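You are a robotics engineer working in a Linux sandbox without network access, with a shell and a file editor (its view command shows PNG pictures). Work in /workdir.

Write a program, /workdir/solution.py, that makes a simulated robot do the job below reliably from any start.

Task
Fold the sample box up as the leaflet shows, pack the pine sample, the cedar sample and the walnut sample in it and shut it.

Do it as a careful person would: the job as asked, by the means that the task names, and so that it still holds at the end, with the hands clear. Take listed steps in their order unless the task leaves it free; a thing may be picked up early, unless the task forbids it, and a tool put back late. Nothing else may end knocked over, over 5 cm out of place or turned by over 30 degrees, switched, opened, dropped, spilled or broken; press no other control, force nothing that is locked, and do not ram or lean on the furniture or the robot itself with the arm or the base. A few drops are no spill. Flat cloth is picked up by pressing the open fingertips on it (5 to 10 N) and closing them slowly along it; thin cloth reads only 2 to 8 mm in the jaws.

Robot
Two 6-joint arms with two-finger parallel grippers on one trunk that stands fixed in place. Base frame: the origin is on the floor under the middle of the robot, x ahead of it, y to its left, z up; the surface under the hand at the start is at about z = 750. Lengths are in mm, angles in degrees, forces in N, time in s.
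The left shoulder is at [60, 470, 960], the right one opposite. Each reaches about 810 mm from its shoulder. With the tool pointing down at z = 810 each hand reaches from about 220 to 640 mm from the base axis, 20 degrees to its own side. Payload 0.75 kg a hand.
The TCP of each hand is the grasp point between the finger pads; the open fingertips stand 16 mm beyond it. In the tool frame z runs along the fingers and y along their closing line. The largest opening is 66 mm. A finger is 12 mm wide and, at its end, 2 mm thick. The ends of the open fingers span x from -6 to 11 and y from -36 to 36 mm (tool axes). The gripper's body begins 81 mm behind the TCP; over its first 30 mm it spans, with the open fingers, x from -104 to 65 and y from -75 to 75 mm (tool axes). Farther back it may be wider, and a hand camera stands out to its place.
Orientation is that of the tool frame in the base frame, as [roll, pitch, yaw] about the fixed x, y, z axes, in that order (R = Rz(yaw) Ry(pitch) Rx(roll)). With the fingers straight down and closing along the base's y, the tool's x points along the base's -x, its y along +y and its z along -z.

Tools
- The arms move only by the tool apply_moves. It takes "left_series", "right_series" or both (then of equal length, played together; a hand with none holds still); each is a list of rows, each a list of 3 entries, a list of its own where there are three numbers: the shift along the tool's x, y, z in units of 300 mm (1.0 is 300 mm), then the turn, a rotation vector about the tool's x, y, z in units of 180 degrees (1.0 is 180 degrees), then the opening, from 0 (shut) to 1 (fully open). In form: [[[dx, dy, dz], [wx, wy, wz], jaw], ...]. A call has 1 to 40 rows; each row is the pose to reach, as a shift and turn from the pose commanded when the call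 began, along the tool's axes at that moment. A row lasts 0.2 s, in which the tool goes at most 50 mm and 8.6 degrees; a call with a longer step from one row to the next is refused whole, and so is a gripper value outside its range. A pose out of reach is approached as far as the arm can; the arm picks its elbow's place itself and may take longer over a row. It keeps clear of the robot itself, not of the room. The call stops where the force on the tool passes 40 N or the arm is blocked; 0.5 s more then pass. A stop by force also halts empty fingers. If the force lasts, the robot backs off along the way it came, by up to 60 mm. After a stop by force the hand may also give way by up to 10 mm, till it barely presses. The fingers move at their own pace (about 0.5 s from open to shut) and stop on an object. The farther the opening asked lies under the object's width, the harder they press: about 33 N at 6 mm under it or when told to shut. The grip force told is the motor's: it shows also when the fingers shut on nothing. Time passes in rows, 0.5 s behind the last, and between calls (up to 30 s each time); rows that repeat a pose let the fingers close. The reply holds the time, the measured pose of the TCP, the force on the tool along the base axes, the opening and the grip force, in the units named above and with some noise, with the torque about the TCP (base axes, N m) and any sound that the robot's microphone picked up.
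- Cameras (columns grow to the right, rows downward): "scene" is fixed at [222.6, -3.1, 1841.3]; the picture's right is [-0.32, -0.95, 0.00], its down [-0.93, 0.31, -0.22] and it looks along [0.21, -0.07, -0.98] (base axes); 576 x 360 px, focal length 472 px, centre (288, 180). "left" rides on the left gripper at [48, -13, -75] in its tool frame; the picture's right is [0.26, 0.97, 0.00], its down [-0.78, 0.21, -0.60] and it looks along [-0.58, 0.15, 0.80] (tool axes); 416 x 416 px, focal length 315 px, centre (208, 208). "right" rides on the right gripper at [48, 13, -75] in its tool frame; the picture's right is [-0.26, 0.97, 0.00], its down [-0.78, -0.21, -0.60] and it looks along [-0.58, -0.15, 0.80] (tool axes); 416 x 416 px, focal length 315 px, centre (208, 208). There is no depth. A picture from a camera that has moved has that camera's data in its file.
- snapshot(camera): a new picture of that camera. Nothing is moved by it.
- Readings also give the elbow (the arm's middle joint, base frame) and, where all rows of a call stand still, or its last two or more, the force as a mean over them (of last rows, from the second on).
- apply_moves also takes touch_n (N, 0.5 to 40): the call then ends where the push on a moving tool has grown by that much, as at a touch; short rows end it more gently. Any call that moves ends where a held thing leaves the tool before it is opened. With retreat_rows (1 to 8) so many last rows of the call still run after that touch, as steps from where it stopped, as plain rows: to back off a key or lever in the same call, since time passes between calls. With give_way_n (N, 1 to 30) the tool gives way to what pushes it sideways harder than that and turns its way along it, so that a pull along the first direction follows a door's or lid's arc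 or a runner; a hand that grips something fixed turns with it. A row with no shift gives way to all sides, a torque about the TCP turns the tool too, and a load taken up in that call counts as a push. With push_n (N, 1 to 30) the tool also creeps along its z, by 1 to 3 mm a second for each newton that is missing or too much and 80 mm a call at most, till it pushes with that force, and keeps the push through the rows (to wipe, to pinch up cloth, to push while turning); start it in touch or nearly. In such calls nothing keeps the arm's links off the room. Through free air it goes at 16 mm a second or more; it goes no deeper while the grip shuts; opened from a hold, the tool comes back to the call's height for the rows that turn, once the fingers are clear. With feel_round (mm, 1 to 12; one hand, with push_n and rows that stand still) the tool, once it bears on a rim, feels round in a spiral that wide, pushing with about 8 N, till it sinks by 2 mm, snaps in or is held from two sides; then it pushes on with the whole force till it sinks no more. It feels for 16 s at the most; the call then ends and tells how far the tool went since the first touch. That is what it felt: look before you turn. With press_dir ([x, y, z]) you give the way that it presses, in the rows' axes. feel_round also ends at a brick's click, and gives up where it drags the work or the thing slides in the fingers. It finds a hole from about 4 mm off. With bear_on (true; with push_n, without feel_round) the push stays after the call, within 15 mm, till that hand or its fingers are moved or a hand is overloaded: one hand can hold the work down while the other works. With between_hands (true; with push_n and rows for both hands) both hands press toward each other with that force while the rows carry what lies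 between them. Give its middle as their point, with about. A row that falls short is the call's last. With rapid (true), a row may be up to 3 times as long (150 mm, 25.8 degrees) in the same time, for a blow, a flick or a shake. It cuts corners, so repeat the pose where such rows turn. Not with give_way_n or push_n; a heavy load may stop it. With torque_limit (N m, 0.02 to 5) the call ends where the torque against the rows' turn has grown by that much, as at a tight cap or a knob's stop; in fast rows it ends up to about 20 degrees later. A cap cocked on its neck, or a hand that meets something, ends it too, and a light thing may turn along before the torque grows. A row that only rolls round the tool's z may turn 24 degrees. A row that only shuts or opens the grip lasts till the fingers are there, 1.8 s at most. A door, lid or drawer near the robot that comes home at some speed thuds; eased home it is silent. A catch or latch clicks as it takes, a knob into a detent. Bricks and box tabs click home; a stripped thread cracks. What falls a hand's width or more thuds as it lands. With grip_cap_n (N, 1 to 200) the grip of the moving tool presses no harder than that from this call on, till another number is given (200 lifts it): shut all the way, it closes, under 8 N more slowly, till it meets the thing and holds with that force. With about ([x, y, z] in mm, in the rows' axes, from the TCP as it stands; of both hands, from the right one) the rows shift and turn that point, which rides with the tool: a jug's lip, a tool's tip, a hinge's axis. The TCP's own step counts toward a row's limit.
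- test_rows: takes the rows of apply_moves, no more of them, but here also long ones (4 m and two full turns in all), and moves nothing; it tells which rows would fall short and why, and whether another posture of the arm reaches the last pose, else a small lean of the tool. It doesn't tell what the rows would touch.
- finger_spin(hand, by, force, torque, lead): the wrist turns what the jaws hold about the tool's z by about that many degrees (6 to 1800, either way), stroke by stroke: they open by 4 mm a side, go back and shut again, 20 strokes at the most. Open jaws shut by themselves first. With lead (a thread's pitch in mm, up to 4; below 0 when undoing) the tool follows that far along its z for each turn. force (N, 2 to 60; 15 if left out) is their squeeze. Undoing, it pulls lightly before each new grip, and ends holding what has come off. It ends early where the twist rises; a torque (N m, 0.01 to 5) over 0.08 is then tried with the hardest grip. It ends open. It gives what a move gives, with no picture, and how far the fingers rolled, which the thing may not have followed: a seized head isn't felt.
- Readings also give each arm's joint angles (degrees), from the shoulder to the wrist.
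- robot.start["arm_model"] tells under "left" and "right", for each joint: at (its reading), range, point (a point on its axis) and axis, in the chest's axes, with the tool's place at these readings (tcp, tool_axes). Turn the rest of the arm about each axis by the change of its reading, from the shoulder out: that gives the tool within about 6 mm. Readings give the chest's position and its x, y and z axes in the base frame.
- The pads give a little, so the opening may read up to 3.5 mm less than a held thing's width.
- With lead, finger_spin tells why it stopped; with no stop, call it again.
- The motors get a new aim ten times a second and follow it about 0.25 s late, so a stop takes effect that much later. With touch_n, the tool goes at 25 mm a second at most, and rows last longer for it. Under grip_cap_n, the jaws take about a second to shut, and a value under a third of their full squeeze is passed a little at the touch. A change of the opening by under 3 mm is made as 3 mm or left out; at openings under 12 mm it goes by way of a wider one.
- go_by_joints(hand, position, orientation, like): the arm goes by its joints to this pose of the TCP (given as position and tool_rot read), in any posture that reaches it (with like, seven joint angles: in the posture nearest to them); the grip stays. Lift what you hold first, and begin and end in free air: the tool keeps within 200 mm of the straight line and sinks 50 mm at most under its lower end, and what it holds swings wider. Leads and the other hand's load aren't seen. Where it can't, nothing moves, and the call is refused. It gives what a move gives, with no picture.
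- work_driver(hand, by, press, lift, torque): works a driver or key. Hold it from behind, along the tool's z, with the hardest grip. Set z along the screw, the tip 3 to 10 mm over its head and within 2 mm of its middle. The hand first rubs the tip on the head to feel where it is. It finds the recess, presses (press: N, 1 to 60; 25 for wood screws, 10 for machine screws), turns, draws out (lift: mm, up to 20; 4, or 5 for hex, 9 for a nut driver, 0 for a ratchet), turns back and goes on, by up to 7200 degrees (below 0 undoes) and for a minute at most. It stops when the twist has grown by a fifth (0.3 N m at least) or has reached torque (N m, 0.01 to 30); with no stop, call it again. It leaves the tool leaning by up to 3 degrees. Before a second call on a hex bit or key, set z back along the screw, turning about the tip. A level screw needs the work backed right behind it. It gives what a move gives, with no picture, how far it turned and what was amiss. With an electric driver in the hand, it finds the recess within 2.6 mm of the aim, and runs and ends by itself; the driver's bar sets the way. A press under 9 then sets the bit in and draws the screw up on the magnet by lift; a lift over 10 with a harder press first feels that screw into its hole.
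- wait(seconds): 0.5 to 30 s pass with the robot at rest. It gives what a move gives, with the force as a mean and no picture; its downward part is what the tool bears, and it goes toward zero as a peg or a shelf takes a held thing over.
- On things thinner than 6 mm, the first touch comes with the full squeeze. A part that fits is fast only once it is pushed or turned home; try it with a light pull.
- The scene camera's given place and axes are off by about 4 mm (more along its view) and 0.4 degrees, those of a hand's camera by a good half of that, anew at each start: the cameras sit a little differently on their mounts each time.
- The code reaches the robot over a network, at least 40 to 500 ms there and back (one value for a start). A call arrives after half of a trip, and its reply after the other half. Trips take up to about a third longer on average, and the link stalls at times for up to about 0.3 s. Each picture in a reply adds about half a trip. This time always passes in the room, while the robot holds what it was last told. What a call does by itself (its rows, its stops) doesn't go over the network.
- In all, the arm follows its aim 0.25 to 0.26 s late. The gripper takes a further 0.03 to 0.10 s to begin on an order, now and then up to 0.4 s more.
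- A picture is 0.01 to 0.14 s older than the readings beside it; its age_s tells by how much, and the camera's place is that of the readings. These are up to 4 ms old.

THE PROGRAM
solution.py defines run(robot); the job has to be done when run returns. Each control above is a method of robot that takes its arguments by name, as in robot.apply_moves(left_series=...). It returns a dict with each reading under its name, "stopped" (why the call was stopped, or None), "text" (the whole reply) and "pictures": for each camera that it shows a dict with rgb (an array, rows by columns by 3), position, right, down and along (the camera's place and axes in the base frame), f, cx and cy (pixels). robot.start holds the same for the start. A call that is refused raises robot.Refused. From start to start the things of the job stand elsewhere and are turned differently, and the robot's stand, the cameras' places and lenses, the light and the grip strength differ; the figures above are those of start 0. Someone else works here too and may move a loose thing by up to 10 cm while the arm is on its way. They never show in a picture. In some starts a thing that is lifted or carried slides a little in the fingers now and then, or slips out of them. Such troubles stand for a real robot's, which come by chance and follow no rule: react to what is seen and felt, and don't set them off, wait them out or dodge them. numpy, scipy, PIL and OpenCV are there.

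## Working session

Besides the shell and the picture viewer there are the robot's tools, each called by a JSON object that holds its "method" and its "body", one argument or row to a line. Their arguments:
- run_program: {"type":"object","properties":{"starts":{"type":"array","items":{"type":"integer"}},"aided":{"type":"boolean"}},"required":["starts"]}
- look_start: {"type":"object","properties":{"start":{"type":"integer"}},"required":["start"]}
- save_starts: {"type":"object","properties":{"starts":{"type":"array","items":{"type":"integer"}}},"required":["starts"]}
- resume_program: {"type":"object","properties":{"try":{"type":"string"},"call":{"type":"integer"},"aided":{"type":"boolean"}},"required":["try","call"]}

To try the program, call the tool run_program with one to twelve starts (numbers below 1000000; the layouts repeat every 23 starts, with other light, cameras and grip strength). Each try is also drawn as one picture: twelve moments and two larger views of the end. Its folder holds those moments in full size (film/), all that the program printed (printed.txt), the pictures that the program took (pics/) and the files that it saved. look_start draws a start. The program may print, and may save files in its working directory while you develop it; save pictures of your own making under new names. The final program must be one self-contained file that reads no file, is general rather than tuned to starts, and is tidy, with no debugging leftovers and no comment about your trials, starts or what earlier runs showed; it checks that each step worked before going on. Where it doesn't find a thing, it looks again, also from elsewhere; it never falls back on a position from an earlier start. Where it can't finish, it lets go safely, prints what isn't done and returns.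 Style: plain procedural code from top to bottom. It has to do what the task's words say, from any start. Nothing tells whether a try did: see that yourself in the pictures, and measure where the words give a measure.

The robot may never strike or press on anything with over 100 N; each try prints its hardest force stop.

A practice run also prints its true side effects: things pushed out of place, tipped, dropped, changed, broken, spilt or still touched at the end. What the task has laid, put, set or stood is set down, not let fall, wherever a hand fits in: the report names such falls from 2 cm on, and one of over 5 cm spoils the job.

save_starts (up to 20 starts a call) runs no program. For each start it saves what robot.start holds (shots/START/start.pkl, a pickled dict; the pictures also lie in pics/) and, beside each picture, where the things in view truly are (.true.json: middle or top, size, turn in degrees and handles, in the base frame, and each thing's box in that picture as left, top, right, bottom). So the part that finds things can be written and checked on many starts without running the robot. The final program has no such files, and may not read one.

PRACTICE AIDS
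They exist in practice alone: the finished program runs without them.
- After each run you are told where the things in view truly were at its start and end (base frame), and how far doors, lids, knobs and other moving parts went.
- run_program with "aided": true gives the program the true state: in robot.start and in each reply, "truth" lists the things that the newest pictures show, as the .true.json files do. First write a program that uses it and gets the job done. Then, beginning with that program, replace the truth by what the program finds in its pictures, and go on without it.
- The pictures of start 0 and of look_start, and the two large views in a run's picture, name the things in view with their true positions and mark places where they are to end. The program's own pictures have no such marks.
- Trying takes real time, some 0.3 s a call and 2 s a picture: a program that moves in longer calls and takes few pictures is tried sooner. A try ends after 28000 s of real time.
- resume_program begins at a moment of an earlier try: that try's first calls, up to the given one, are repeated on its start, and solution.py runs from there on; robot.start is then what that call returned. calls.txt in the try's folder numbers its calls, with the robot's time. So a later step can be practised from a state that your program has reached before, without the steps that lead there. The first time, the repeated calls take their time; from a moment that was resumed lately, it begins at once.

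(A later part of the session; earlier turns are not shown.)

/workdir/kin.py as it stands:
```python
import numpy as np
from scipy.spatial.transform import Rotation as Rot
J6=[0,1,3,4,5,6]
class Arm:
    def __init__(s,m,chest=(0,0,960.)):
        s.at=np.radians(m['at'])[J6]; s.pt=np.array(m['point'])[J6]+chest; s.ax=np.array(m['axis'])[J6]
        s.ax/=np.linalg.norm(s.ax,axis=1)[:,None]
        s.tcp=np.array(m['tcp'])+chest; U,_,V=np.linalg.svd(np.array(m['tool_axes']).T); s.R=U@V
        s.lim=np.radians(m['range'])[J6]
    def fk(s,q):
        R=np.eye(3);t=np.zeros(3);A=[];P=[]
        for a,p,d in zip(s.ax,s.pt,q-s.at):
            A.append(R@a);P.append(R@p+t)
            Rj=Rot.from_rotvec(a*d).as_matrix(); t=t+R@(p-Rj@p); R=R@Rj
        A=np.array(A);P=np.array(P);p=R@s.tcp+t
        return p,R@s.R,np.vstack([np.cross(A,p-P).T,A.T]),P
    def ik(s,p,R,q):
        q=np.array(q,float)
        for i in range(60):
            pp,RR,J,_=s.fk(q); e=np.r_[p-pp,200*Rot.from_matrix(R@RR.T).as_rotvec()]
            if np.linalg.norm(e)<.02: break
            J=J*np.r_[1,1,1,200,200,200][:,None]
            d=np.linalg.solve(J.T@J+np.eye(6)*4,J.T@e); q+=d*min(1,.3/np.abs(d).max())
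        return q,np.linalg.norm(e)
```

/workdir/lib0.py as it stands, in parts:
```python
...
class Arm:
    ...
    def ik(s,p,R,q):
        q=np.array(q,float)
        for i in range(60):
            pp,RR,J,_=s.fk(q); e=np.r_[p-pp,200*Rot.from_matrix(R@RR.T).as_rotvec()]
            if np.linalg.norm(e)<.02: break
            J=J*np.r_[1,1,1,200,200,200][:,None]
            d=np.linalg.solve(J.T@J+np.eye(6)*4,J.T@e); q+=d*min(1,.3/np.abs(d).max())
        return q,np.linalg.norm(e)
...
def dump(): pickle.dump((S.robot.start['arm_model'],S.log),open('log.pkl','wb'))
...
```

View /workdir/tmp/m.png

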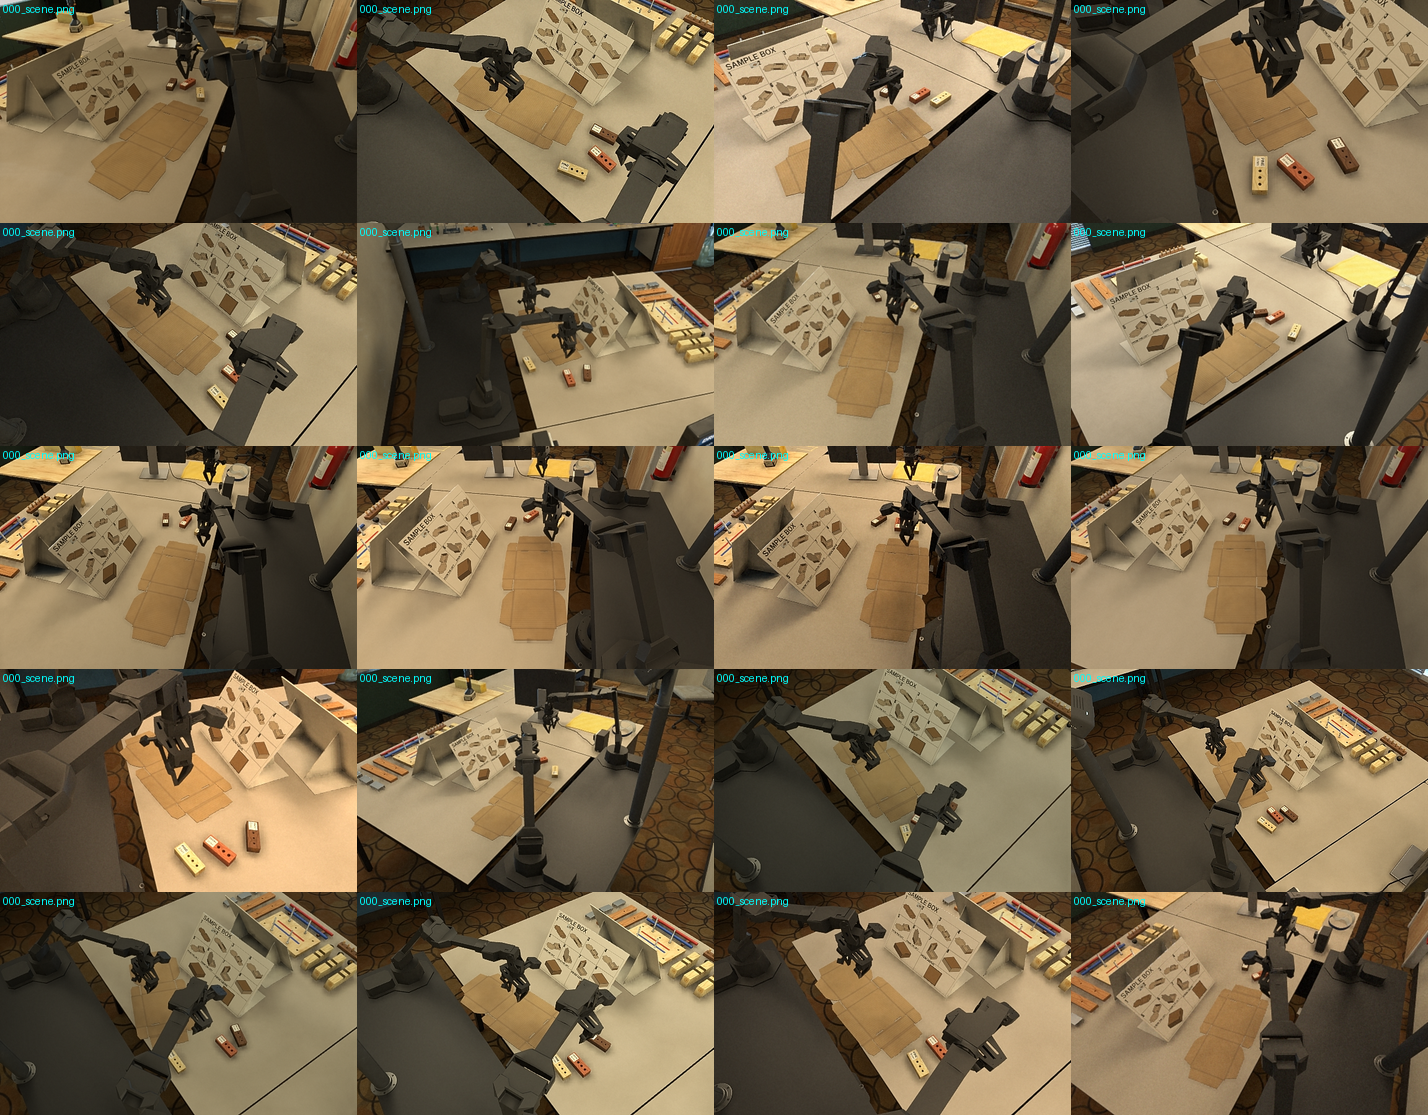

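```bash
cd /workdir; cat > vis.py <<'EOF'
import numpy as np, cv2
from scipy import ndimage as ndi
from scipy.optimize import least_squares
from scipy.spatial.transform import Rotation as Rot
HALF=[(0,-199),(31,-199),(31,-202),(66,-202),(66,-199),(80,-199),(82,-149.5),(86,-142.6),(86,-91.5),(89,-89.5),(89,-146),(125,-146),(135.5,-126),(135.5,-89.5),(137.5,-89.5),(137.5,89.5),(135.5,89.5),(135.5,126),(125,146),(89,146),(89,89.5),(86,91.5),(86,142.6),(82,149),(100,159),(110,173),(125.5,195),(125.5,292),(83,309),(78,317),(67,359),(0,359)]
OUT=np.array(HALF+[(-x,y) for x,y in HALF[::-1]],float)
def sample(lines,step=3,trim=2):
    P=[];N=[];I=[]
    for i,(a,b) in enumerate(lines):
        a=np.array(a,float);b=np.array(b,float);L=np.linalg.norm(b-a);d=(b-a)/L
        for t in np.linspace(trim,L-trim,max(2,int(L/step))):
            P.append([*(a+d*t),3]);N.append([d[1],-d[0],0]);I.append(i)
    return np.array(P),np.array(N),np.array(I)
def both(L): return L+[((-b[0],b[1]),(-a[0],a[1])) for a,b in L]
EDGES=both([((0,-199),(29,-199)),((33,-202),(64,-202)),((80,-199),(82,-150)),((91,-146),(125,-146)),((125,-146),(135.5,-126)),((135.5,-126),(135.5,-91)),((137.5,-88),(137.5,88)),((135.5,91),(135.5,126)),((135.5,126),(125,146)),((125,146),(100,146)),((125.5,195),(125.5,292)),((125.5,292),(83,309)),((78,317),(67,359)),((67,359),(0,359))])
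RIDGES=[((-80,y),(80,y)) for y in (91.5,142.6,316,-146)]+[((-25,-91.5),(25,-91.5))]+both([((86.5,-85),(86.5,85)),((81.5,150),(81.5,305)),((92,88),(132,88)),((92,-88),(132,-88)),((33,-85.2),(64,-85.2)),((87.5,-140),(87.5,-95)),((87.5,95),(87.5,140))])
EP,EN,EI=sample(EDGES);RP,RN,RI=sample(RIDGES)
def feats(c):
    im=ndi.gaussian_filter(c['rgb'].astype(float),(.8,.8,0))+4
    g=np.log(im.sum(2)); s=np.log(im[...,0]/im[...,2])
    ok=g>np.percentile(g,75)-.75
    return g,s,ok
def pr(c,R,t,P):
    q=P@R.T+t;return q[...,:2]/np.maximum(q[...,2:],1)*c['f']+[c['cx']-.5,c['cy']-.5]
def at(im,uv,cval=0): return ndi.map_coordinates(im,[uv[...,1],uv[...,0]],order=1,cval=cval)
def cardmask(g,s,ok):
    v=s[ndi.binary_erosion(ok,iterations=3)];lo,hi=np.percentile(v,[1,90]);th=(lo+hi)/2
    for i in range(8): th=(v[v<th].mean()+v[v>=th].mean())/2
    return np.where(ok,np.where(s>th,1.,-1),0)
def coarse(c,m,R,t,span=45,yaws=range(-6,7,2),k=2.):
    xs=np.arange(-260,260,k);ys=np.arange(-320,480,k);X,Y=np.meshgrid(xs,ys)
    P=np.stack([X,Y,X*0+3],-1);uv=pr(c,R,t,P);im=at(m,uv).astype(np.float32)
    n=int(span/k);best=(-1e9,)
    for a in yaws:
        Ra=Rot.from_euler('z',a,degrees=True).as_matrix();o=OUT@Ra[:2,:2].T
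        T=np.zeros(X.shape,np.uint8);cv2.fillPoly(T,[np.int32((o-[xs[0],ys[0]])/k*16)],1,shift=4)
        T=T*2.-cv2.dilate(T,np.ones((31,31)))
        r=cv2.matchTemplate(im,T[n:-n,n:-n].astype(np.float32),cv2.TM_CCORR);j,i=np.unravel_index(r.argmax(),r.shape)
        if r.max()>best[0]:best=(r.max(),Ra,np.array([i-n,j-n,0])*k)
    return R@best[1],t+R@best[2]
def refine(c,g,s,ok,R,t,rngs=(10,7,5,4,3,2.5),out=None):
    okf=ok.astype(float);R0,t0=R,t
    for rng in rngs:
        PP=[];TG=[];NN=[];KK=[]
        for kind,(P,N,I) in enumerate(((EP,EN,EI),(RP,RN,RI))):
            d=np.arange(-rng-4,rng+4.01,.25);uv=pr(c,R,t,P[:,None]+N[:,None]*d[None,:,None])
            good=at(okf,uv)
            good=(good.mean(1)>.85)&(good[:,0]>.9)&(good[:,-1]>.9)
            v=ndi.uniform_filter1d(at(g if kind else s,uv),3,axis=0)
            if kind: r=np.minimum(v[:,:-32],v[:,32:])-ndi.uniform_filter1d(v,7,axis=1)[:,16:-16];th=.02
            else:
                u=ndi.uniform_filter1d(v,13,axis=1);r=u[:,10:-22]-u[:,22:-10];th=.08
            k=r.argmax(1);good&=(r.max(1)>th)&(k>0)&(k<r.shape[1]-1)
            tn=pr(c,R,t,P+np.cross(N,[0,0,1]))-pr(c,R,t,P);nn=np.c_[-tn[:,1],tn[:,0]];nn/=np.linalg.norm(nn,axis=1)[:,None]+1e-9
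            PP.append(P[good]);TG.append(uv[np.arange(len(k)),k+16][good]);NN.append(nn[good]);KK.append((I+100*kind)[good])
        PP,TG,NN,KK=map(np.concatenate,(PP,TG,NN,KK))
        def f(x): return np.r_[((pr(c,Rot.from_rotvec(x[:3]).as_matrix()@R,Rot.from_rotvec(x[:3]).apply(t)+x[3:],PP)-TG)*NN).sum(1),x[:3]*10,x[3:]*.05]
        o=least_squares(f,np.zeros(6),loss='cauchy',f_scale=rng/4,x_scale=[.01]*3+[3]*3);x=o.x
        dR=Rot.from_rotvec(x[:3]).as_matrix();R=dR@R;t=dR@t+x[3:]
    return R,t,(PP,TG,NN,KK,o.fun[:-6])
EOF
cat > tmp/cal1.py <<'EOF'
import sys; sys.path.insert(0,'.')
from vis import *
import pickle,json
np.set_printoptions(suppress=True,precision=1,linewidth=200)
def truebox(st):
    T=[]
    for cam in('scene','left','right'): T+=json.load(open(f'shots/{st}/pics/000_{cam}.true.json'))['things']
    b=[x for x in T if x['name']=='sample box'][0]
    ax=[x['axis'] for x in T if x['name'].endswith(('front wall','inner wall','wall top'))][0]
    return np.array([*b['centre'][:2],750.]),np.degrees(np.arctan2(-ax[1],-ax[0]))
for st in (8,1):
    D=pickle.load(open(f'runs/017_start{st}/pics.pkl','rb'));pb,yaw=truebox(st);Rb=Rot.from_euler('z',yaw,degrees=True).as_matrix()
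    ims=[];res=[]
    for h,cmd,rd,c in D:
        c={k:np.array(v) for k,v in c.items()}
        Rc=np.array([c['right'],c['down'],c['along']]);U,_,V=np.linalg.svd(Rc);Rc=U@V
        R=Rc@Rb;t=Rc@(pb-c['position']);g,s,ok=feats(c)
        R,t=coarse(c,cardmask(g,s,ok),R,t);R,t,m=refine(c,g,s,ok,R,t)
        Rw=R@Rb.T;pw=pb-Rw.T@t
        print(h[0],len(m[0]),np.median(abs(m[4])).round(2),pw-c['position'],np.degrees(Rot.from_matrix(Rc@Rw.T).as_rotvec()),np.array(rd['joint angles'])[[0,1,3,4,5,6]])
        res.append((h,rd,{k:v for k,v in c.items() if k!='rgb'},Rw,pw,m))
        im=c['rgb'].copy()
        for P,col in((EP,(255,0,0)),(RP,(0,0,255))):
            for u,v in pr(c,R,t,P):
                if 0<=u<415 and 0<=v<415: cv2.circle(im,(int(u+.5),int(v+.5)),1,col,-1)
        ims.append(cv2.resize(im,(208,208),interpolation=cv2.INTER_AREA))
    pickle.dump((pb,yaw,res),open(f'tmp/cal{st}.pkl','wb'))
    cv2.imwrite(f'tmp/c{st}.png',np.vstack([np.hstack(ims[i:i+9]) for i in range(0,72,9)])[:,:,::-1])
EOF
time python3 tmp/cal1.py > tmp/o.txt; head -72 tmp/o.txt
```

```text
l 313 0.28 [0.3 3.8 0.4] [ 0.2 -2.4  1.1] [ 30.9  28.5  88.2   3.1  78.3 -32.9]
l 513 0.32 [ 0.7  4.7 -2.3] [ 0.3 -2.1  0.9] [ 42.7  17.  103.2  -2.6  56.4 -24.4]
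l 499 0.29 [-0.8  3.7 -1.1] [ 0.4 -2.   1.5] [46.7 21.7 85.1  3.4 80.2 -3.6]
l 428 0.3 [1.1 4.7 0. ] [ 0.7 -2.1  1.6] [ 59.6  33.   79.4 -17.9  92.    0.9]
l 365 0.27 [ 0.2  1.1 -4.1] [ 0.4 -1.   1.6] [59.4 32.9 79.4  2.1 56.2 31.6]
l 295 0.38 [ 4.1  4.6 -1.8] [-0.8 -2.2  0.9] [ 46.   38.   71.7  -7.   64.4 -84.3]
l 308 0.46 [ 0.4  2.6 -0.4] [ 0.3 -2.   1.4] [ 44.1  49.3  48.4  -0.1  84.5 -48.8]
l 340 0.25 [ 4.4  4.2 -3.3] [-1.2 -2.4  1.5] [  42.3   48.7   51.2   -6.3   91.6 -103.6]
l 456 0.28 [ 6.2  2.7 -1.7] [-0.9 -2.7  1.3] [  37.3   38.5   57.8    0.    86.8 -100. ]
l 560 0.29 [ 0.7  4.9 -2.3] [ 0.3 -2.2  1.2] [ 48.8  12.8 101.9  -1.6  66.9 -12.8]
l 444 0.31 [-0.   0.3 -2.4] [ 0.3 -1.   2.1] [49.  31.2 68.   0.3 81.2 81.5]
l 516 0.32 [ 1.5  0.3 -2. ] [ 0.1 -0.9  2.4] [ 52.4  36.9  59.7  -1.1  81.9 109.9]
l 419 0.37 [ 2.9  0.9 -1.8] [-0.2 -0.8  1.9] [ 47.9  20.8  97.6 -13.6  40.2 123. ]
l 418 0.33 [-0.2  0.8 -2.2] [ 0.3 -1.2  2.2] [50.  39.2 58.9 -1.2 82.  85.6]
l 389 0.28 [-1.   0.5  2.2] [ 0.5 -1.9  1.6] [32.2 35.  80.  41.9 81.  20.7]
l 313 0.32 [-1.5  5.6 -2.8] [ 0.  -2.3  1.5] [48.3 38.2 63.3  3.5 77.7 -2.4]
l 322 0.25 [ 0.4  3.6 -1.8] [ 0.3 -1.9  1.3] [ 43.3  24.8  96.4  15.   46.9 -17.2]
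l 394 0.44 [3.6 2.2 1.1] [ 0.8 -2.5  1. ] [ 53.3  29.6  86.4 -40.2  41.8 -52.3]
l 482 0.35 [ 1.5  6.1 -2.6] [ 0.3 -2.   1.2] [56.7 20.9 92.9 -8.8 63.2 -0.9]
l 392 0.45 [ 2.4 -0.8  0.1] [ 0.5 -0.9  1.7] [ 32.3  14.6 109.6  32.7  41.9  71.7]
l 265 0.38 [-3.  -2.4  0.7] [-0.2 -1.7  1.5] [23.7 39.7 75.5 33.  78.9 18.2]
l 220 0.36 [ 0.9  4.8 -0.9] [ 0.6 -2.   1.2] [ 51.9  31.   92.8 -41.7  62.9 -44.4]
l 449 0.31 [0.5 2.1 2. ] [ 0.9 -2.3  1.5] [26.4 33.2 78.3 37.3 91.2 16.2]
l 428 0.36 [-0.4  0.3 -1.5] [ 0.8 -1.2  2. ] [44.6 28.  77.2 -1.  93.7 49.6]
l 475 0.3 [ 1.   0.1 -0.1] [ 0.6 -1.1  2.3] [47.2 48.  40.4  9.4 97.  80.8]
l 538 0.32 [ 2.4  5.3 -2.6] [-0.4 -2.5  0.9] [ 39.7  20.5  94.8  -4.8  65.7 -54.8]
l 653 0.28 [ 1.   4.6 -1.6] [ 0.1 -2.2  1. ] [ 39.2   7.5 109.8  -1.2  61.8 -36.4]
l 239 0.35 [-1.6  0.7  0.6] [ 0.4 -1.5  1.9] [44.4 41.8 65.6 24.2 87.7 25.6]
l 310 0.36 [1.6 4.  0. ] [ 0.4 -2.6  1.1] [ 42.9  42.5  52.3  16.7  87.2 -19.2]
l 476 0.25 [ 0.5  2.3 -1.6] [ 0.3 -2.   1. ] [ 29.1   7.7 117.6  16.6  49.  -29.8]
l 352 0.44 [ 5.5 20.3 -5.8] [-1.4 -0.9  0.2] [ 42.5  22.1  94.7 -11.8  36.5 -99. ]
l 455 0.38 [-0.7  3.3 -1.1] [ 0.4 -1.9  1.4] [ 49.4  32.4  69.9  -1.3  81.4 -24.2]
l 479 0.31 [ 0.5  1.6 -0.7] [ 0.9 -1.5  1.4] [ 40.4   5.3 108.9   0.8  67.2  27.3]
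l 473 0.36 [0.2 0.7 1.1] [ 0.9 -1.9  1.6] [ 34.   34.   65.1  -0.6 104.3   9.3]
l 282 0.38 [ 1.8  5.3 -1.4] [ 0.6 -2.2  1. ] [52.1 29.7 81.7  5.7 57.4 -4.2]
l 369 0.28 [ 3.9  5.2 -1.7] [-0.6 -2.2  0.9] [ 47.6  32.6  76.9 -11.4  62.1 -71.6]
r 578 0.25 [-2.3  0.1  0.1] [-1.2  1.1  3.9] [ 46.4  31.4  75.5   5.5  77.7 -11.2]
r 257 0.45 [-11.2  43.6  11.4] [ 1.1 -3.2  1.5] [ 43.5  29.   79.8   3.5  73.3 -40.1]
r 326 0.25 [-0.3 -0.7  0.8] [-0.6  1.   4.1] [47.4 43.3 61.5  9.  72.2  5.4]
r 640 0.31 [-2.1  2.9 -3.1] [-0.3  0.9  4. ] [59.7 32.1 74.1 -0.3 75.5  9.8]
r 324 0.41 [-6.5 29.2 -5.3] [-0.6 -1.   3.8] [ 59.2  37.9  70.3 -12.7  65.8 -10.8]
r 188 0.47 [ -2.4 -21.1  15.1] [ 1.2 -3.8  2.7] [ 50.2  33.4  68.3  19.4  66.8 -10.6]
r 442 0.33 [-0.2  0.1  0.5] [0.6 1.  4.1] [54.6 33.3 79.7 -0.6 70.1 19.9]
r 346 0.26 [-4.7 -5.6 -4. ] [-2.7 -3.1  2.3] [  42.5   27.9   86.7   -4.2   58.7 -100.7]
r 390 0.32 [ 3.9 -1.6  3.1] [0.2 0.9 4.8] [40.9 23.7 97.4 29.7 58.1 20.1]
r 285 0.34 [-12.9  28.4  -7.9] [-2.1 -3.6  4.5] [47.  34.8 74.2  4.9 70.5  2. ]
r 479 0.34 [ 0.5 -1.4  0.9] [-0.3  2.4  3. ] [ 45.3  47.8  45.7  10.4 103.6   4. ]
r 294 0.44 [12.7 25.5 11.9] [ 2.3 -5.3  2. ] [ 61.3  45.5  49.1  -3.2  80.3 103.4]
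r 521 0.27 [1.3 1.2 2.2] [1.1 1.3 3.7] [60.2 43.6 55.3  7.5 83.5 27.7]
r 329 0.18 [-5.  -5.2 -4.1] [-2.8 -3.   2.2] [  41.2   30.3   84.5   -5.7   61.9 -101.2]
r 728 0.23 [-1.2  0.9  1.7] [-1.3  1.   3.9] [ 50.2  29.3  76.   14.6  77.7 -10.1]
r 488 0.25 [-6.2 -4.5 -3.7] [-3.2 -1.8  1.7] [ 39.3  39.1  59.3  -9.2  84.9 -87.9]
r 341 0.17 [-5.3  0.1 -0.5] [-1.3  0.2  4. ] [ 42.4  38.3  72.4  -8.7  73.4 -24.9]
r 263 0.37 [-12.4  54.1  -4.9] [-1.5 -5.3  3.9] [ 41.4  30.2  81.7   8.8  69.4 -21.2]
r 504 0.21 [-5.  -6.3 -6.9] [-0.6 -0.1  4.4] [ 66.8  27.4 100.3 -53.1  50.8 -21.4]
r 508 0.32 [-1.9  0.8 -2.4] [-2.  -0.9  4.1] [ 39.1  12.9 107.7   5.5  47.1 -25.5]
r 452 0.29 [-1.7 -3.  -4.9] [-0.6  1.6  3.7] [ 57.4  27.6  81.1 -25.1  79.7 -10. ]
r 407 0.3 [ 2.  -1.   2.4] [-0.2  2.2  3.3] [45.3 47.2 53.  12.3 96.  -0.2]
r 329 0.22 [-1.8 -1.4 -1.9] [-0.4  1.8  3.5] [53.  48.9 52.5 -9.1 92.1 -2.6]
r 582 0.22 [-4.  -5.  -1.3] [-2.2 -3.4  1.4] [  31.9   30.7   74.7    2.    66.6 -113.5]
r 758 0.23 [-3.8  0.2 -1.4] [-1.8  0.3  4. ] [ 45.1  22.8  87.2   0.1  69.7 -24.9]
r 444 0.29 [-2.8  1.4 -4.6] [0.8 0.9 3.7] [56.1 28.6 75.3 -0.2 76.6 41.8]
r 455 0.26 [-1.1  1.7 -1.1] [0.1 0.5 4.1] [61.2 41.9 60.8 -3.3 70.  14.9]
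r 579 0.33 [-3.7 -0.4 -3.9] [-1.4  0.6  3.8] [ 56.1  42.4  61.  -13.9  77.8 -22.7]
r 374 0.37 [-3.1 -6.1 -7.1] [-2.4  0.4  3.1] [ 58.4  40.9  65.8 -36.4  80.3 -52. ]
r 296 0.4 [-17.6  56.6  19.7] [-0.6 -6.   2.7] [ 29.7  41.1  61.4  21.1  89.2 -42.4]
r 395 0.32 [-0.7 -1.2  1.1] [0.6 1.5 4.2] [43.1 23.2 81.7 11.8 77.  25. ]
r 525 0.29 [-3.4 -4.7 -3.5] [-2.6 -1.3  2.7] [ 48.2  51.4  47.  -14.7  72.5 -73.4]
r 766 0.32 [-4.7 -1.9 -3.4] [-2.4 -0.2  3.3] [ 50.2  32.6  69.1 -11.4  73.7 -43.6]
r 613 0.25 [-3.   0.2 -4.2] [-1.1  0.6  4. ] [ 62.3  36.3  74.  -13.2  72.1 -15.9]
r 266 0.49 [12.4 56.7 20.5] [2.  3.5 2.9] [  39.6   16.1  108.2    0.3   25.3 -105.8]
r 339 0.34 [4.1 1.3 3.6] [1.  0.7 4.4] [47.9 38.4 72.  28.3 66.7 43.7]
real	0m20.097s
user	0m19.336s
sys	0m0.471s
```

```bash
cd /workdir; cat > tmp/cal2.py <<'EOF'
import sys; sys.path.insert(0,'.')
from vis import *
from kin import *
import pickle,json
np.set_printoptions(suppress=True,precision=2,linewidth=200)
def pose(r): return np.array(r['position'],float), Rot.from_euler('xyz',r['tool_rot'],degrees=True).as_matrix()
def grav(a,q):
    p,R,J,P=a.fk(q)
    # masses: upper arm, forearm, wrist, gripper
    cs=[(P[1]*.4+P[2]*.6,.8,1),(P[2]*.6+P[4]*.4,.35,2),(P[2]*.15+P[4]*.85,.4,3),(p+R@[-5,0,-125],.8,5)]
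    tau=np.zeros(6)
    for c,m,k in cs:
        for j in range(k+1): tau[j]+=J[3:,j]@np.cross(c-P[j],[0,0,-9.81*m])/1000
    return tau
def load(st):
    pb,yaw,res=pickle.load(open(f'tmp/cal{st}.pkl','rb'));M=pickle.load(open(f'runs/017_start{st}/log.pkl','rb'))[0]
    out={}
    for hh in('left','right'):
        a=Arm(M[hh]);V=[]
        for h,rd,c,Rw,pw,m in res:
            if h!=hh or np.linalg.norm(pw-c['position'])>20 or len(m[0])<250: continue
            q=np.radians(rd['joint angles'])[J6];p,R=pose(rd);Rc=np.array([c['right'],c['down'],c['along']]);U,_,W=np.linalg.svd(Rc);Rc=U@W
            k=abs(m[4])<1.5
            V.append(dict(q=q,p=p,R=R,J=a.fk(q)[2],tau=grav(a,q),c=c,Rc=Rc,Rw=Rw,pw=pw,P=m[0][k][::3],T=m[1][k][::3],N=m[2][k][::3],rd=rd))
        out[hh]=V
    return pb,yaw,out
def campose(v,dq,mount):
    e=v['J']@dq;dR=Rot.from_rotvec(e[3:]).as_matrix();R=dR@v['R'];p=v['p']+e[:3]
    off=v['R'].T@(v['c']['position']-v['p'])+mount[:3]
    Rc=v['Rc']@v['R']@Rot.from_rotvec(np.radians(mount[3:])).as_matrix().T@R.T
    return p+R@off,Rc,p,R
if __name__=='__main__':
  for st in(8,1):
    pb,yaw,D=load(st)
    for h,V in D.items():
        print(st,h,len(V),'tau range',np.min([v['tau'] for v in V],0),np.max([v['tau'] for v in V],0))
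        for name in('off','off+flex','off+flex+play'):
            def dq(x,v): return np.radians(x[:6]+(x[15:21]*v['tau'] if 'flex' in name else 0)+(x[21:27]*np.tanh(v['tau']/.03) if 'play' in name else 0))
            def f(x,per=False):
                Rb=Rot.from_euler('z',yaw+x[14],degrees=True).as_matrix();b=pb+[x[12],x[13],0];r=[]
                for v in V:
                    pc,Rc,_,_=campose(v,dq(x,v),x[6:12]);r.append(((pr(v['c'],Rc@Rb,Rc@(b-pc),v['P'])-v['T'])*v['N']).sum(1))
                if per: return r
                return np.concatenate(r+[x[:6]*1,x[6:9]*3,x[9:12]*20,x[12:15]*20,x[15:]*2])
            o=least_squares(f,np.zeros(27),loss='soft_l1',f_scale=2);x=o.x
            r=f(x,True);print(' ',name,'rms',np.median([np.std(k) for k in r]).round(2),max([np.std(k) for k in r]).round(2),'off',x[:6],'mount',x[6:12],'box',x[12:15],'\n      flex',x[15:21],'play',x[21:])
EOF
time python3 tmp/cal2.py
```

```text
8 left 33 tau range [ 0.    5.16  3.18 -0.34 -0.21 -0.02] [0.   9.04 3.77 0.19 0.18 0.02]
  off rms 0.61 0.99 off [-0.52 -0.22  0.25  0.83  0.52 -2.53] mount [ 1.5  -2.38  2.21  0.21 -0.18  0.01] box [-0.74  1.28  0.49] 
      flex [0. 0. 0. 0. 0. 0.] play [0. 0. 0. 0. 0. 0.]
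  off+flex rms 0.61 0.98 off [-0.49 -0.09  0.37  0.83  0.48 -2.55] mount [ 1.47 -2.37  1.34  0.2  -0.16  0.02] box [-0.76  0.74  0.43] 
      flex [-0.    0.   -0.06 -0.55 -0.13 -0.24] play [0. 0. 0. 0. 0. 0.]
  off+flex+play rms 0.59 0.99 off [-0.49 -0.05  0.29  0.83  0.49 -2.55] mount [ 1.49 -2.35  1.29  0.2  -0.17  0.02] box [-0.7   0.71  0.43] 
      flex [ 0.    0.   -0.06 -0.68 -0.26  0.05] play [-0.   -0.01  0.07  0.02  0.02 -0.06]
8 right 28 tau range [ 0.    5.89  3.13 -0.21 -0.13 -0.02] [0.   9.24 3.83 0.3  0.16 0.02]
  off rms 0.66 0.93 off [-0.78 -0.11  0.28  3.16 -1.37  0.67] mount [-0.57  0.71 -0.89 -0.01 -0.01 -0.02] box [0.21 4.1  0.46] 
      flex [0. 0. 0. 0. 0. 0.] play [0. 0. 0. 0. 0. 0.]
  off+flex rms 0.68 0.9 off [-0.95 -0.98  0.85  3.1  -1.55  0.77] mount [-0.03  0.91 -0.39 -0.05 -0.05 -0.03] box [0.18 0.79 0.21] 
      flex [-0.    0.05  0.03  0.48 -0.5  -0.4 ] play [0. 0. 0. 0. 0. 0.]
  off+flex+play rms 0.69 0.92 off [-0.95 -0.77  0.65  3.1  -1.58  0.78] mount [ 0.06  0.86 -0.67 -0.05 -0.07 -0.03] box [0.18 0.63 0.19] 
      flex [ 0.    0.05  0.05  0.29 -0.17  0.04] play [ 0.   -0.18  0.16  0.02 -0.05 -0.14]
1 left 33 tau range [ 0.    5.34  3.11 -0.32 -0.21 -0.01] [0.   9.04 3.92 0.17 0.22 0.02]
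  off rms 0.69 1.38 off [-0.05  0.21 -0.15  0.03  0.3   6.06] mount [ 0.37 -1.45 -4.86 -0.29 -0.31  0.  ] box [-0.01  0.03 -0.21] 
      flex [0. 0. 0. 0. 0. 0.] play [0. 0. 0. 0. 0. 0.]
  off+flex rms 0.7 1.39 off [-0.06  0.2  -0.04  0.04  0.31  6.05] mount [ 0.4  -1.46 -5.12 -0.29 -0.31  0.  ] box [-0.03  0.05 -0.2 ] 
      flex [ 0.    0.01 -0.04 -0.08 -0.09 -0.22] play [0. 0. 0. 0. 0. 0.]
  off+flex+play rms 0.68 1.39 off [-0.06  0.16  0.01  0.03  0.31  6.06] mount [ 0.41 -1.42 -5.12 -0.28 -0.32  0.  ] box [-0.03  0.06 -0.2 ] 
      flex [ 0.    0.01 -0.05 -0.22  0.04 -0.01] play [-0.    0.04  0.    0.02 -0.02 -0.05]
1 right 23 tau range [ 0.    5.97  3.29 -0.25 -0.12 -0.02] [0.   9.02 3.9  0.28 0.26 0.02]
  off rms 0.94 3.35 off [-1.09 -0.07 -0.76  4.16  1.25 -0.45] mount [ 0.54  1.01  0.11 -0.37 -0.1  -0.04] box [ 0.09  4.18 -0.06] 
      flex [0. 0. 0. 0. 0. 0.] play [0. 0. 0. 0. 0. 0.]
  off+flex rms 0.9 3.44 off [-1.18 -1.09 -0.23  4.14  1.09 -0.38] mount [ 0.06  0.73  2.39 -0.41 -0.01 -0.03] box [ 0.07  2.24 -0.25] 
      flex [0.   0.05 0.04 1.04 0.36 0.64] play [0. 0. 0. 0. 0. 0.]
  off+flex+play rms 0.88 3.44 off [-1.18 -0.85 -0.26  4.15  1.11 -0.41] mount [ 0.01  0.67  2.42 -0.4  -0.   -0.02] box [ 0.08  2.34 -0.22] 
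      flex [0.   0.04 0.06 1.28 0.63 0.05] play [-0.   -0.2  -0.07 -0.04 -0.05  0.04]
real	0m7.778s
user	0m14.879s
sys	0m0.052s
```

```bash
cd /workdir; cat > tmp/fr1.py <<'EOF'
import sys; sys.path.insert(0,'.');sys.path.insert(0,'tmp')
from cal2 import *
for st in(8,1):
    M,L=pickle.load(open(f'runs/017_start{st}/log.pkl','rb'))
    for h in('left','right'):
        a=Arm(M[h]);rows=[]
        for hh,cmd,rd,s in L:
            if hh!=h: continue
            q0=np.radians(rd['joint angles'])[J6];q,_=a.ik(*pose(rd),q0);qc,e=a.ik(*cmd,q)
            rows.append(np.r_[np.degrees(q),np.degrees(qc),grav(a,q),rd['force'],rd['ft_torque']])
        A=np.array(rows);q=A[:,:6];qc=A[:,6:12];tau=A[1:,12:18];dq=np.diff(q,axis=0);e=(q-qc)[1:]
        print(st,h)
        for j in range(6):
            out=[]
            for lo,hi in((.15,2),(2,300)):
              k=(abs(dq[:,j])>lo)&(abs(dq[:,j])<hi);s=np.sign(dq[k,j]);t=tau[k,j];t0=t.mean()
              X=np.c_[s*0+1,-s,t-t0,-s*(t-t0)] if j in(1,2) else np.c_[s*0+1,-s]
              c=np.linalg.lstsq(X,e[k,j],rcond=None)[0];out+=[k.sum(),c,'res',np.std(X@c-e[k,j]).round(3),'|']
            print('  ',j,'t0 %.1f'%t0,*out)
        if st==8 and h=='left':
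            for i in range(0,24): print(dq[i],e[i],A[i+1,18:21])
EOF
python3 tmp/fr1.py
```

```text
8 left
   0 t0 0.0 35 [-0.01  0.29] res 0.105 | 32 [-0.02  0.21] res 0.095 |
   1 t0 7.5 38 [ 1.24  0.68  0.23 -0.  ] res 0.36 | 43 [1.3  0.62 0.02 0.11] res 0.381 |
   2 t0 3.6 42 [ 0.4   0.42 -0.02 -0.05] res 0.269 | 60 [ 0.28  0.55 -0.06 -0.08] res 0.374 |
   3 t0 -0.0 29 [0.04 0.12] res 0.254 | 29 [0.01 0.32] res 0.26 |
   4 t0 -0.0 54 [0.07 0.14] res 0.235 | 46 [0.13 0.22] res 0.244 |
   5 t0 0.0 45 [-0.08  0.35] res 0.167 | 38 [-0.03  0.44] res 0.218 |
[ 0.02  0.21  0.45  0.06  0.04 -0.32] [-0.1   1.74  0.03  0.14  0.07  0.22] [ 9.4 -6.7 -2.6]
[-0.01 -0.1   0.07  0.01  0.67 -0.11] [ 0.06  1.67  0.97  0.2  -0.17  0.23] [-0.8  0.8 -4.4]
[ 11.76 -11.56  14.58  -5.79 -22.58   8.86] [-0.27  1.78 -0.34  0.64  0.59 -0.78] [ 7.3 -6.7 -1.6]
[ 0.67 -0.74  1.35 -0.27 -0.97  1.06] [-0.43  1.56  0.24  0.47 -0.16 -0.61] [ 8.7 -7.  -1.7]
[-0.32 -2.04  1.22 -0.06  0.77 -0.32] [ 0.13  1.68 -0.01  0.29 -0.05  0.05] [ 6.2 -7.  -1.9]
[  3.7    7.38 -20.64   6.31  23.92  20.1 ] [-0.15  0.39  1.13 -0.42 -0.28 -0.33] [-6.3  7.6 -1.2]
[ 0.61  0.36 -1.73  0.37  1.43  0.73] [-0.32  0.46  1.06 -0.11 -0.15 -0.44] [-7.2  8.1 -1.4]
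[-0.14  0.    0.49  0.   -0.49 -0.07] [ 0.35  1.06  0.06 -0.04  0.19  0.33] [ 3.3 -6.2  1.8]
[ 12.42  11.01  -4.53 -21.63  10.92   3.81] [-0.11  0.37  0.86  0.24 -0.35 -0.36] [-6.1  9.7  0.5]
[-0.22  0.5  -1.73 -0.23  1.16 -0.41] [ 0.29  0.42  1.02  0.29 -0.36  0.24] [-6.4 10.2  1.1]
[-1.15  1.1  -0.43 -0.48 -0.63 -0.74] [ 0.28  0.54  0.89  0.24 -0.01  0.31] [-5.7  9.6  0.5]
[  1.21  -1.7    2.2   20.67 -36.31  31.88] [-0.34  1.96  0.03 -0.04  0.52 -0.54] [  7.  -12.4  -2.6]
[-0.02  0.08 -1.    0.04  0.65  0.06] [-0.13  1.25  0.85 -0.04  0.13 -0.26] [-3.5  4.4 -2. ]
[ 0.3   0.52 -1.58 -0.08  0.41  0.59] [-0.37  0.6   0.79  0.04  0.2  -0.29] [-5.4 11.5  0.8]
[ -13.75    4.49   -5.14   -9.02    7.09 -116.57] [0.22 0.58 0.21 0.14 0.32 0.42] [-3.3  2.   3.5]
[-0.08  0.06  0.97 -0.23 -0.95 -0.19] [ 0.43  1.05 -0.24 -0.06  0.41  0.39] [ 2.9 -3.3  1. ]
[-0.19 -0.07  1.46  0.03 -0.5  -0.04] [ 0.36  1.88  0.05 -0.04  0.18  0.44] [ 8.2 -9.4 -2. ]
[ -1.54  11.32 -25.8    7.05  21.64  35.78] [ 0.33  0.47  1.11 -0.2  -0.13 -0.37] [-13.   12.   -0.2]
[-2.35  4.62 -7.01  0.07  2.54 -1.45] [ 0.07  0.63  0.84 -0.1   0.12  0.26] [-14.4  12.2  -0.3]
[-0.02  0.26  3.82 -0.   -3.3   0.  ] [-0.31  2.26 -0.35 -0.11  0.47 -0.1 ] [ 14.3 -11.3  -1.4]
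[  0.55  -5.55   6.04  -6.32   7.77 -53.26] [-0.26  2.35 -0.07  0.25 -0.07  0.58] [ 14.  -12.3  -2.5]
[-0.06  3.53 -8.47 -0.22  4.2  -1.27] [ 0.12  0.56  1.06  0.13 -0.07  0.25] [-13.7  10.7  -0.9]
[ 0.02  2.25 -3.99 -0.05  1.63  0.03] [ 0.02  0.22  1.66  0.08 -0.44  0.4 ] [-15.1  12.5  -0.3]
[ -4.95 -15.94  19.02   6.64 -10.5    4.69] [ 0.22  2.24 -0.28 -0.21  0.22 -0.43] [14.  -9.9  1.2]
8 right
   0 t0 0.0 41 [-0.    0.28] res 0.094 | 31 [0.01 0.2 ] res 0.131 |
   1 t0 8.0 44 [ 1.16  0.72  0.12 -0.01] res 0.351 | 42 [1.22 0.77 0.1  0.11] res 0.205 |
   2 t0 3.6 32 [ 0.42  0.25  0.09 -0.37] res 0.382 | 61 [ 0.53  0.45  0.62 -0.  ] res 0.369 |
   3 t0 -0.0 27 [-0.06  0.17] res 0.215 | 33 [-0.09  0.33] res 0.251 |
   4 t0 0.0 50 [0.02 0.1 ] res 0.202 | 51 [0.06 0.15] res 0.285 |
   5 t0 -0.0 44 [-0.04  0.33] res 0.244 | 39 [-0.03  0.39] res 0.301 |
1 left
   0 t0 0.0 44 [-0.01  0.26] res 0.107 | 31 [-0.02  0.17] res 0.139 |
   1 t0 7.5 31 [1.3  0.63 0.26 0.03] res 0.382 | 46 [1.27 0.58 0.03 0.11] res 0.409 |
   2 t0 3.5 41 [0.42 0.43 0.16 0.04] res 0.262 | 56 [0.27 0.58 0.19 0.42] res 0.375 |
   3 t0 -0.0 31 [-0.08  0.07] res 0.2 | 32 [-0.04  0.31] res 0.246 |
   4 t0 -0.0 48 [0.01 0.07] res 0.209 | 52 [0.1  0.21] res 0.258 |
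   5 t0 0.0 53 [0.04 0.37] res 0.183 | 37 [0.08 0.49] res 0.181 |
1 right
   0 t0 0.0 40 [-0.    0.23] res 0.093 | 34 [-0.03  0.15] res 0.111 |
   1 t0 8.1 33 [ 1.14  0.71  0.16 -0.01] res 0.377 | 39 [ 1.07  0.7  -0.02  0.06] res 0.46 |
   2 t0 3.6 42 [ 0.79  0.45 -0.09  0.34] res 0.268 | 59 [0.78 0.59 0.54 0.01] res 0.416 |
   3 t0 -0.1 33 [-0.16  0.13] res 0.184 | 32 [-0.14  0.3 ] res 0.27 |
   4 t0 0.0 56 [-0.12  0.14] res 0.266 | 47 [-0.08  0.22] res 0.306 |
   5 t0 0.0 48 [-0.    0.38] res 0.152 | 36 [0.02 0.42] res 0.276 |
```

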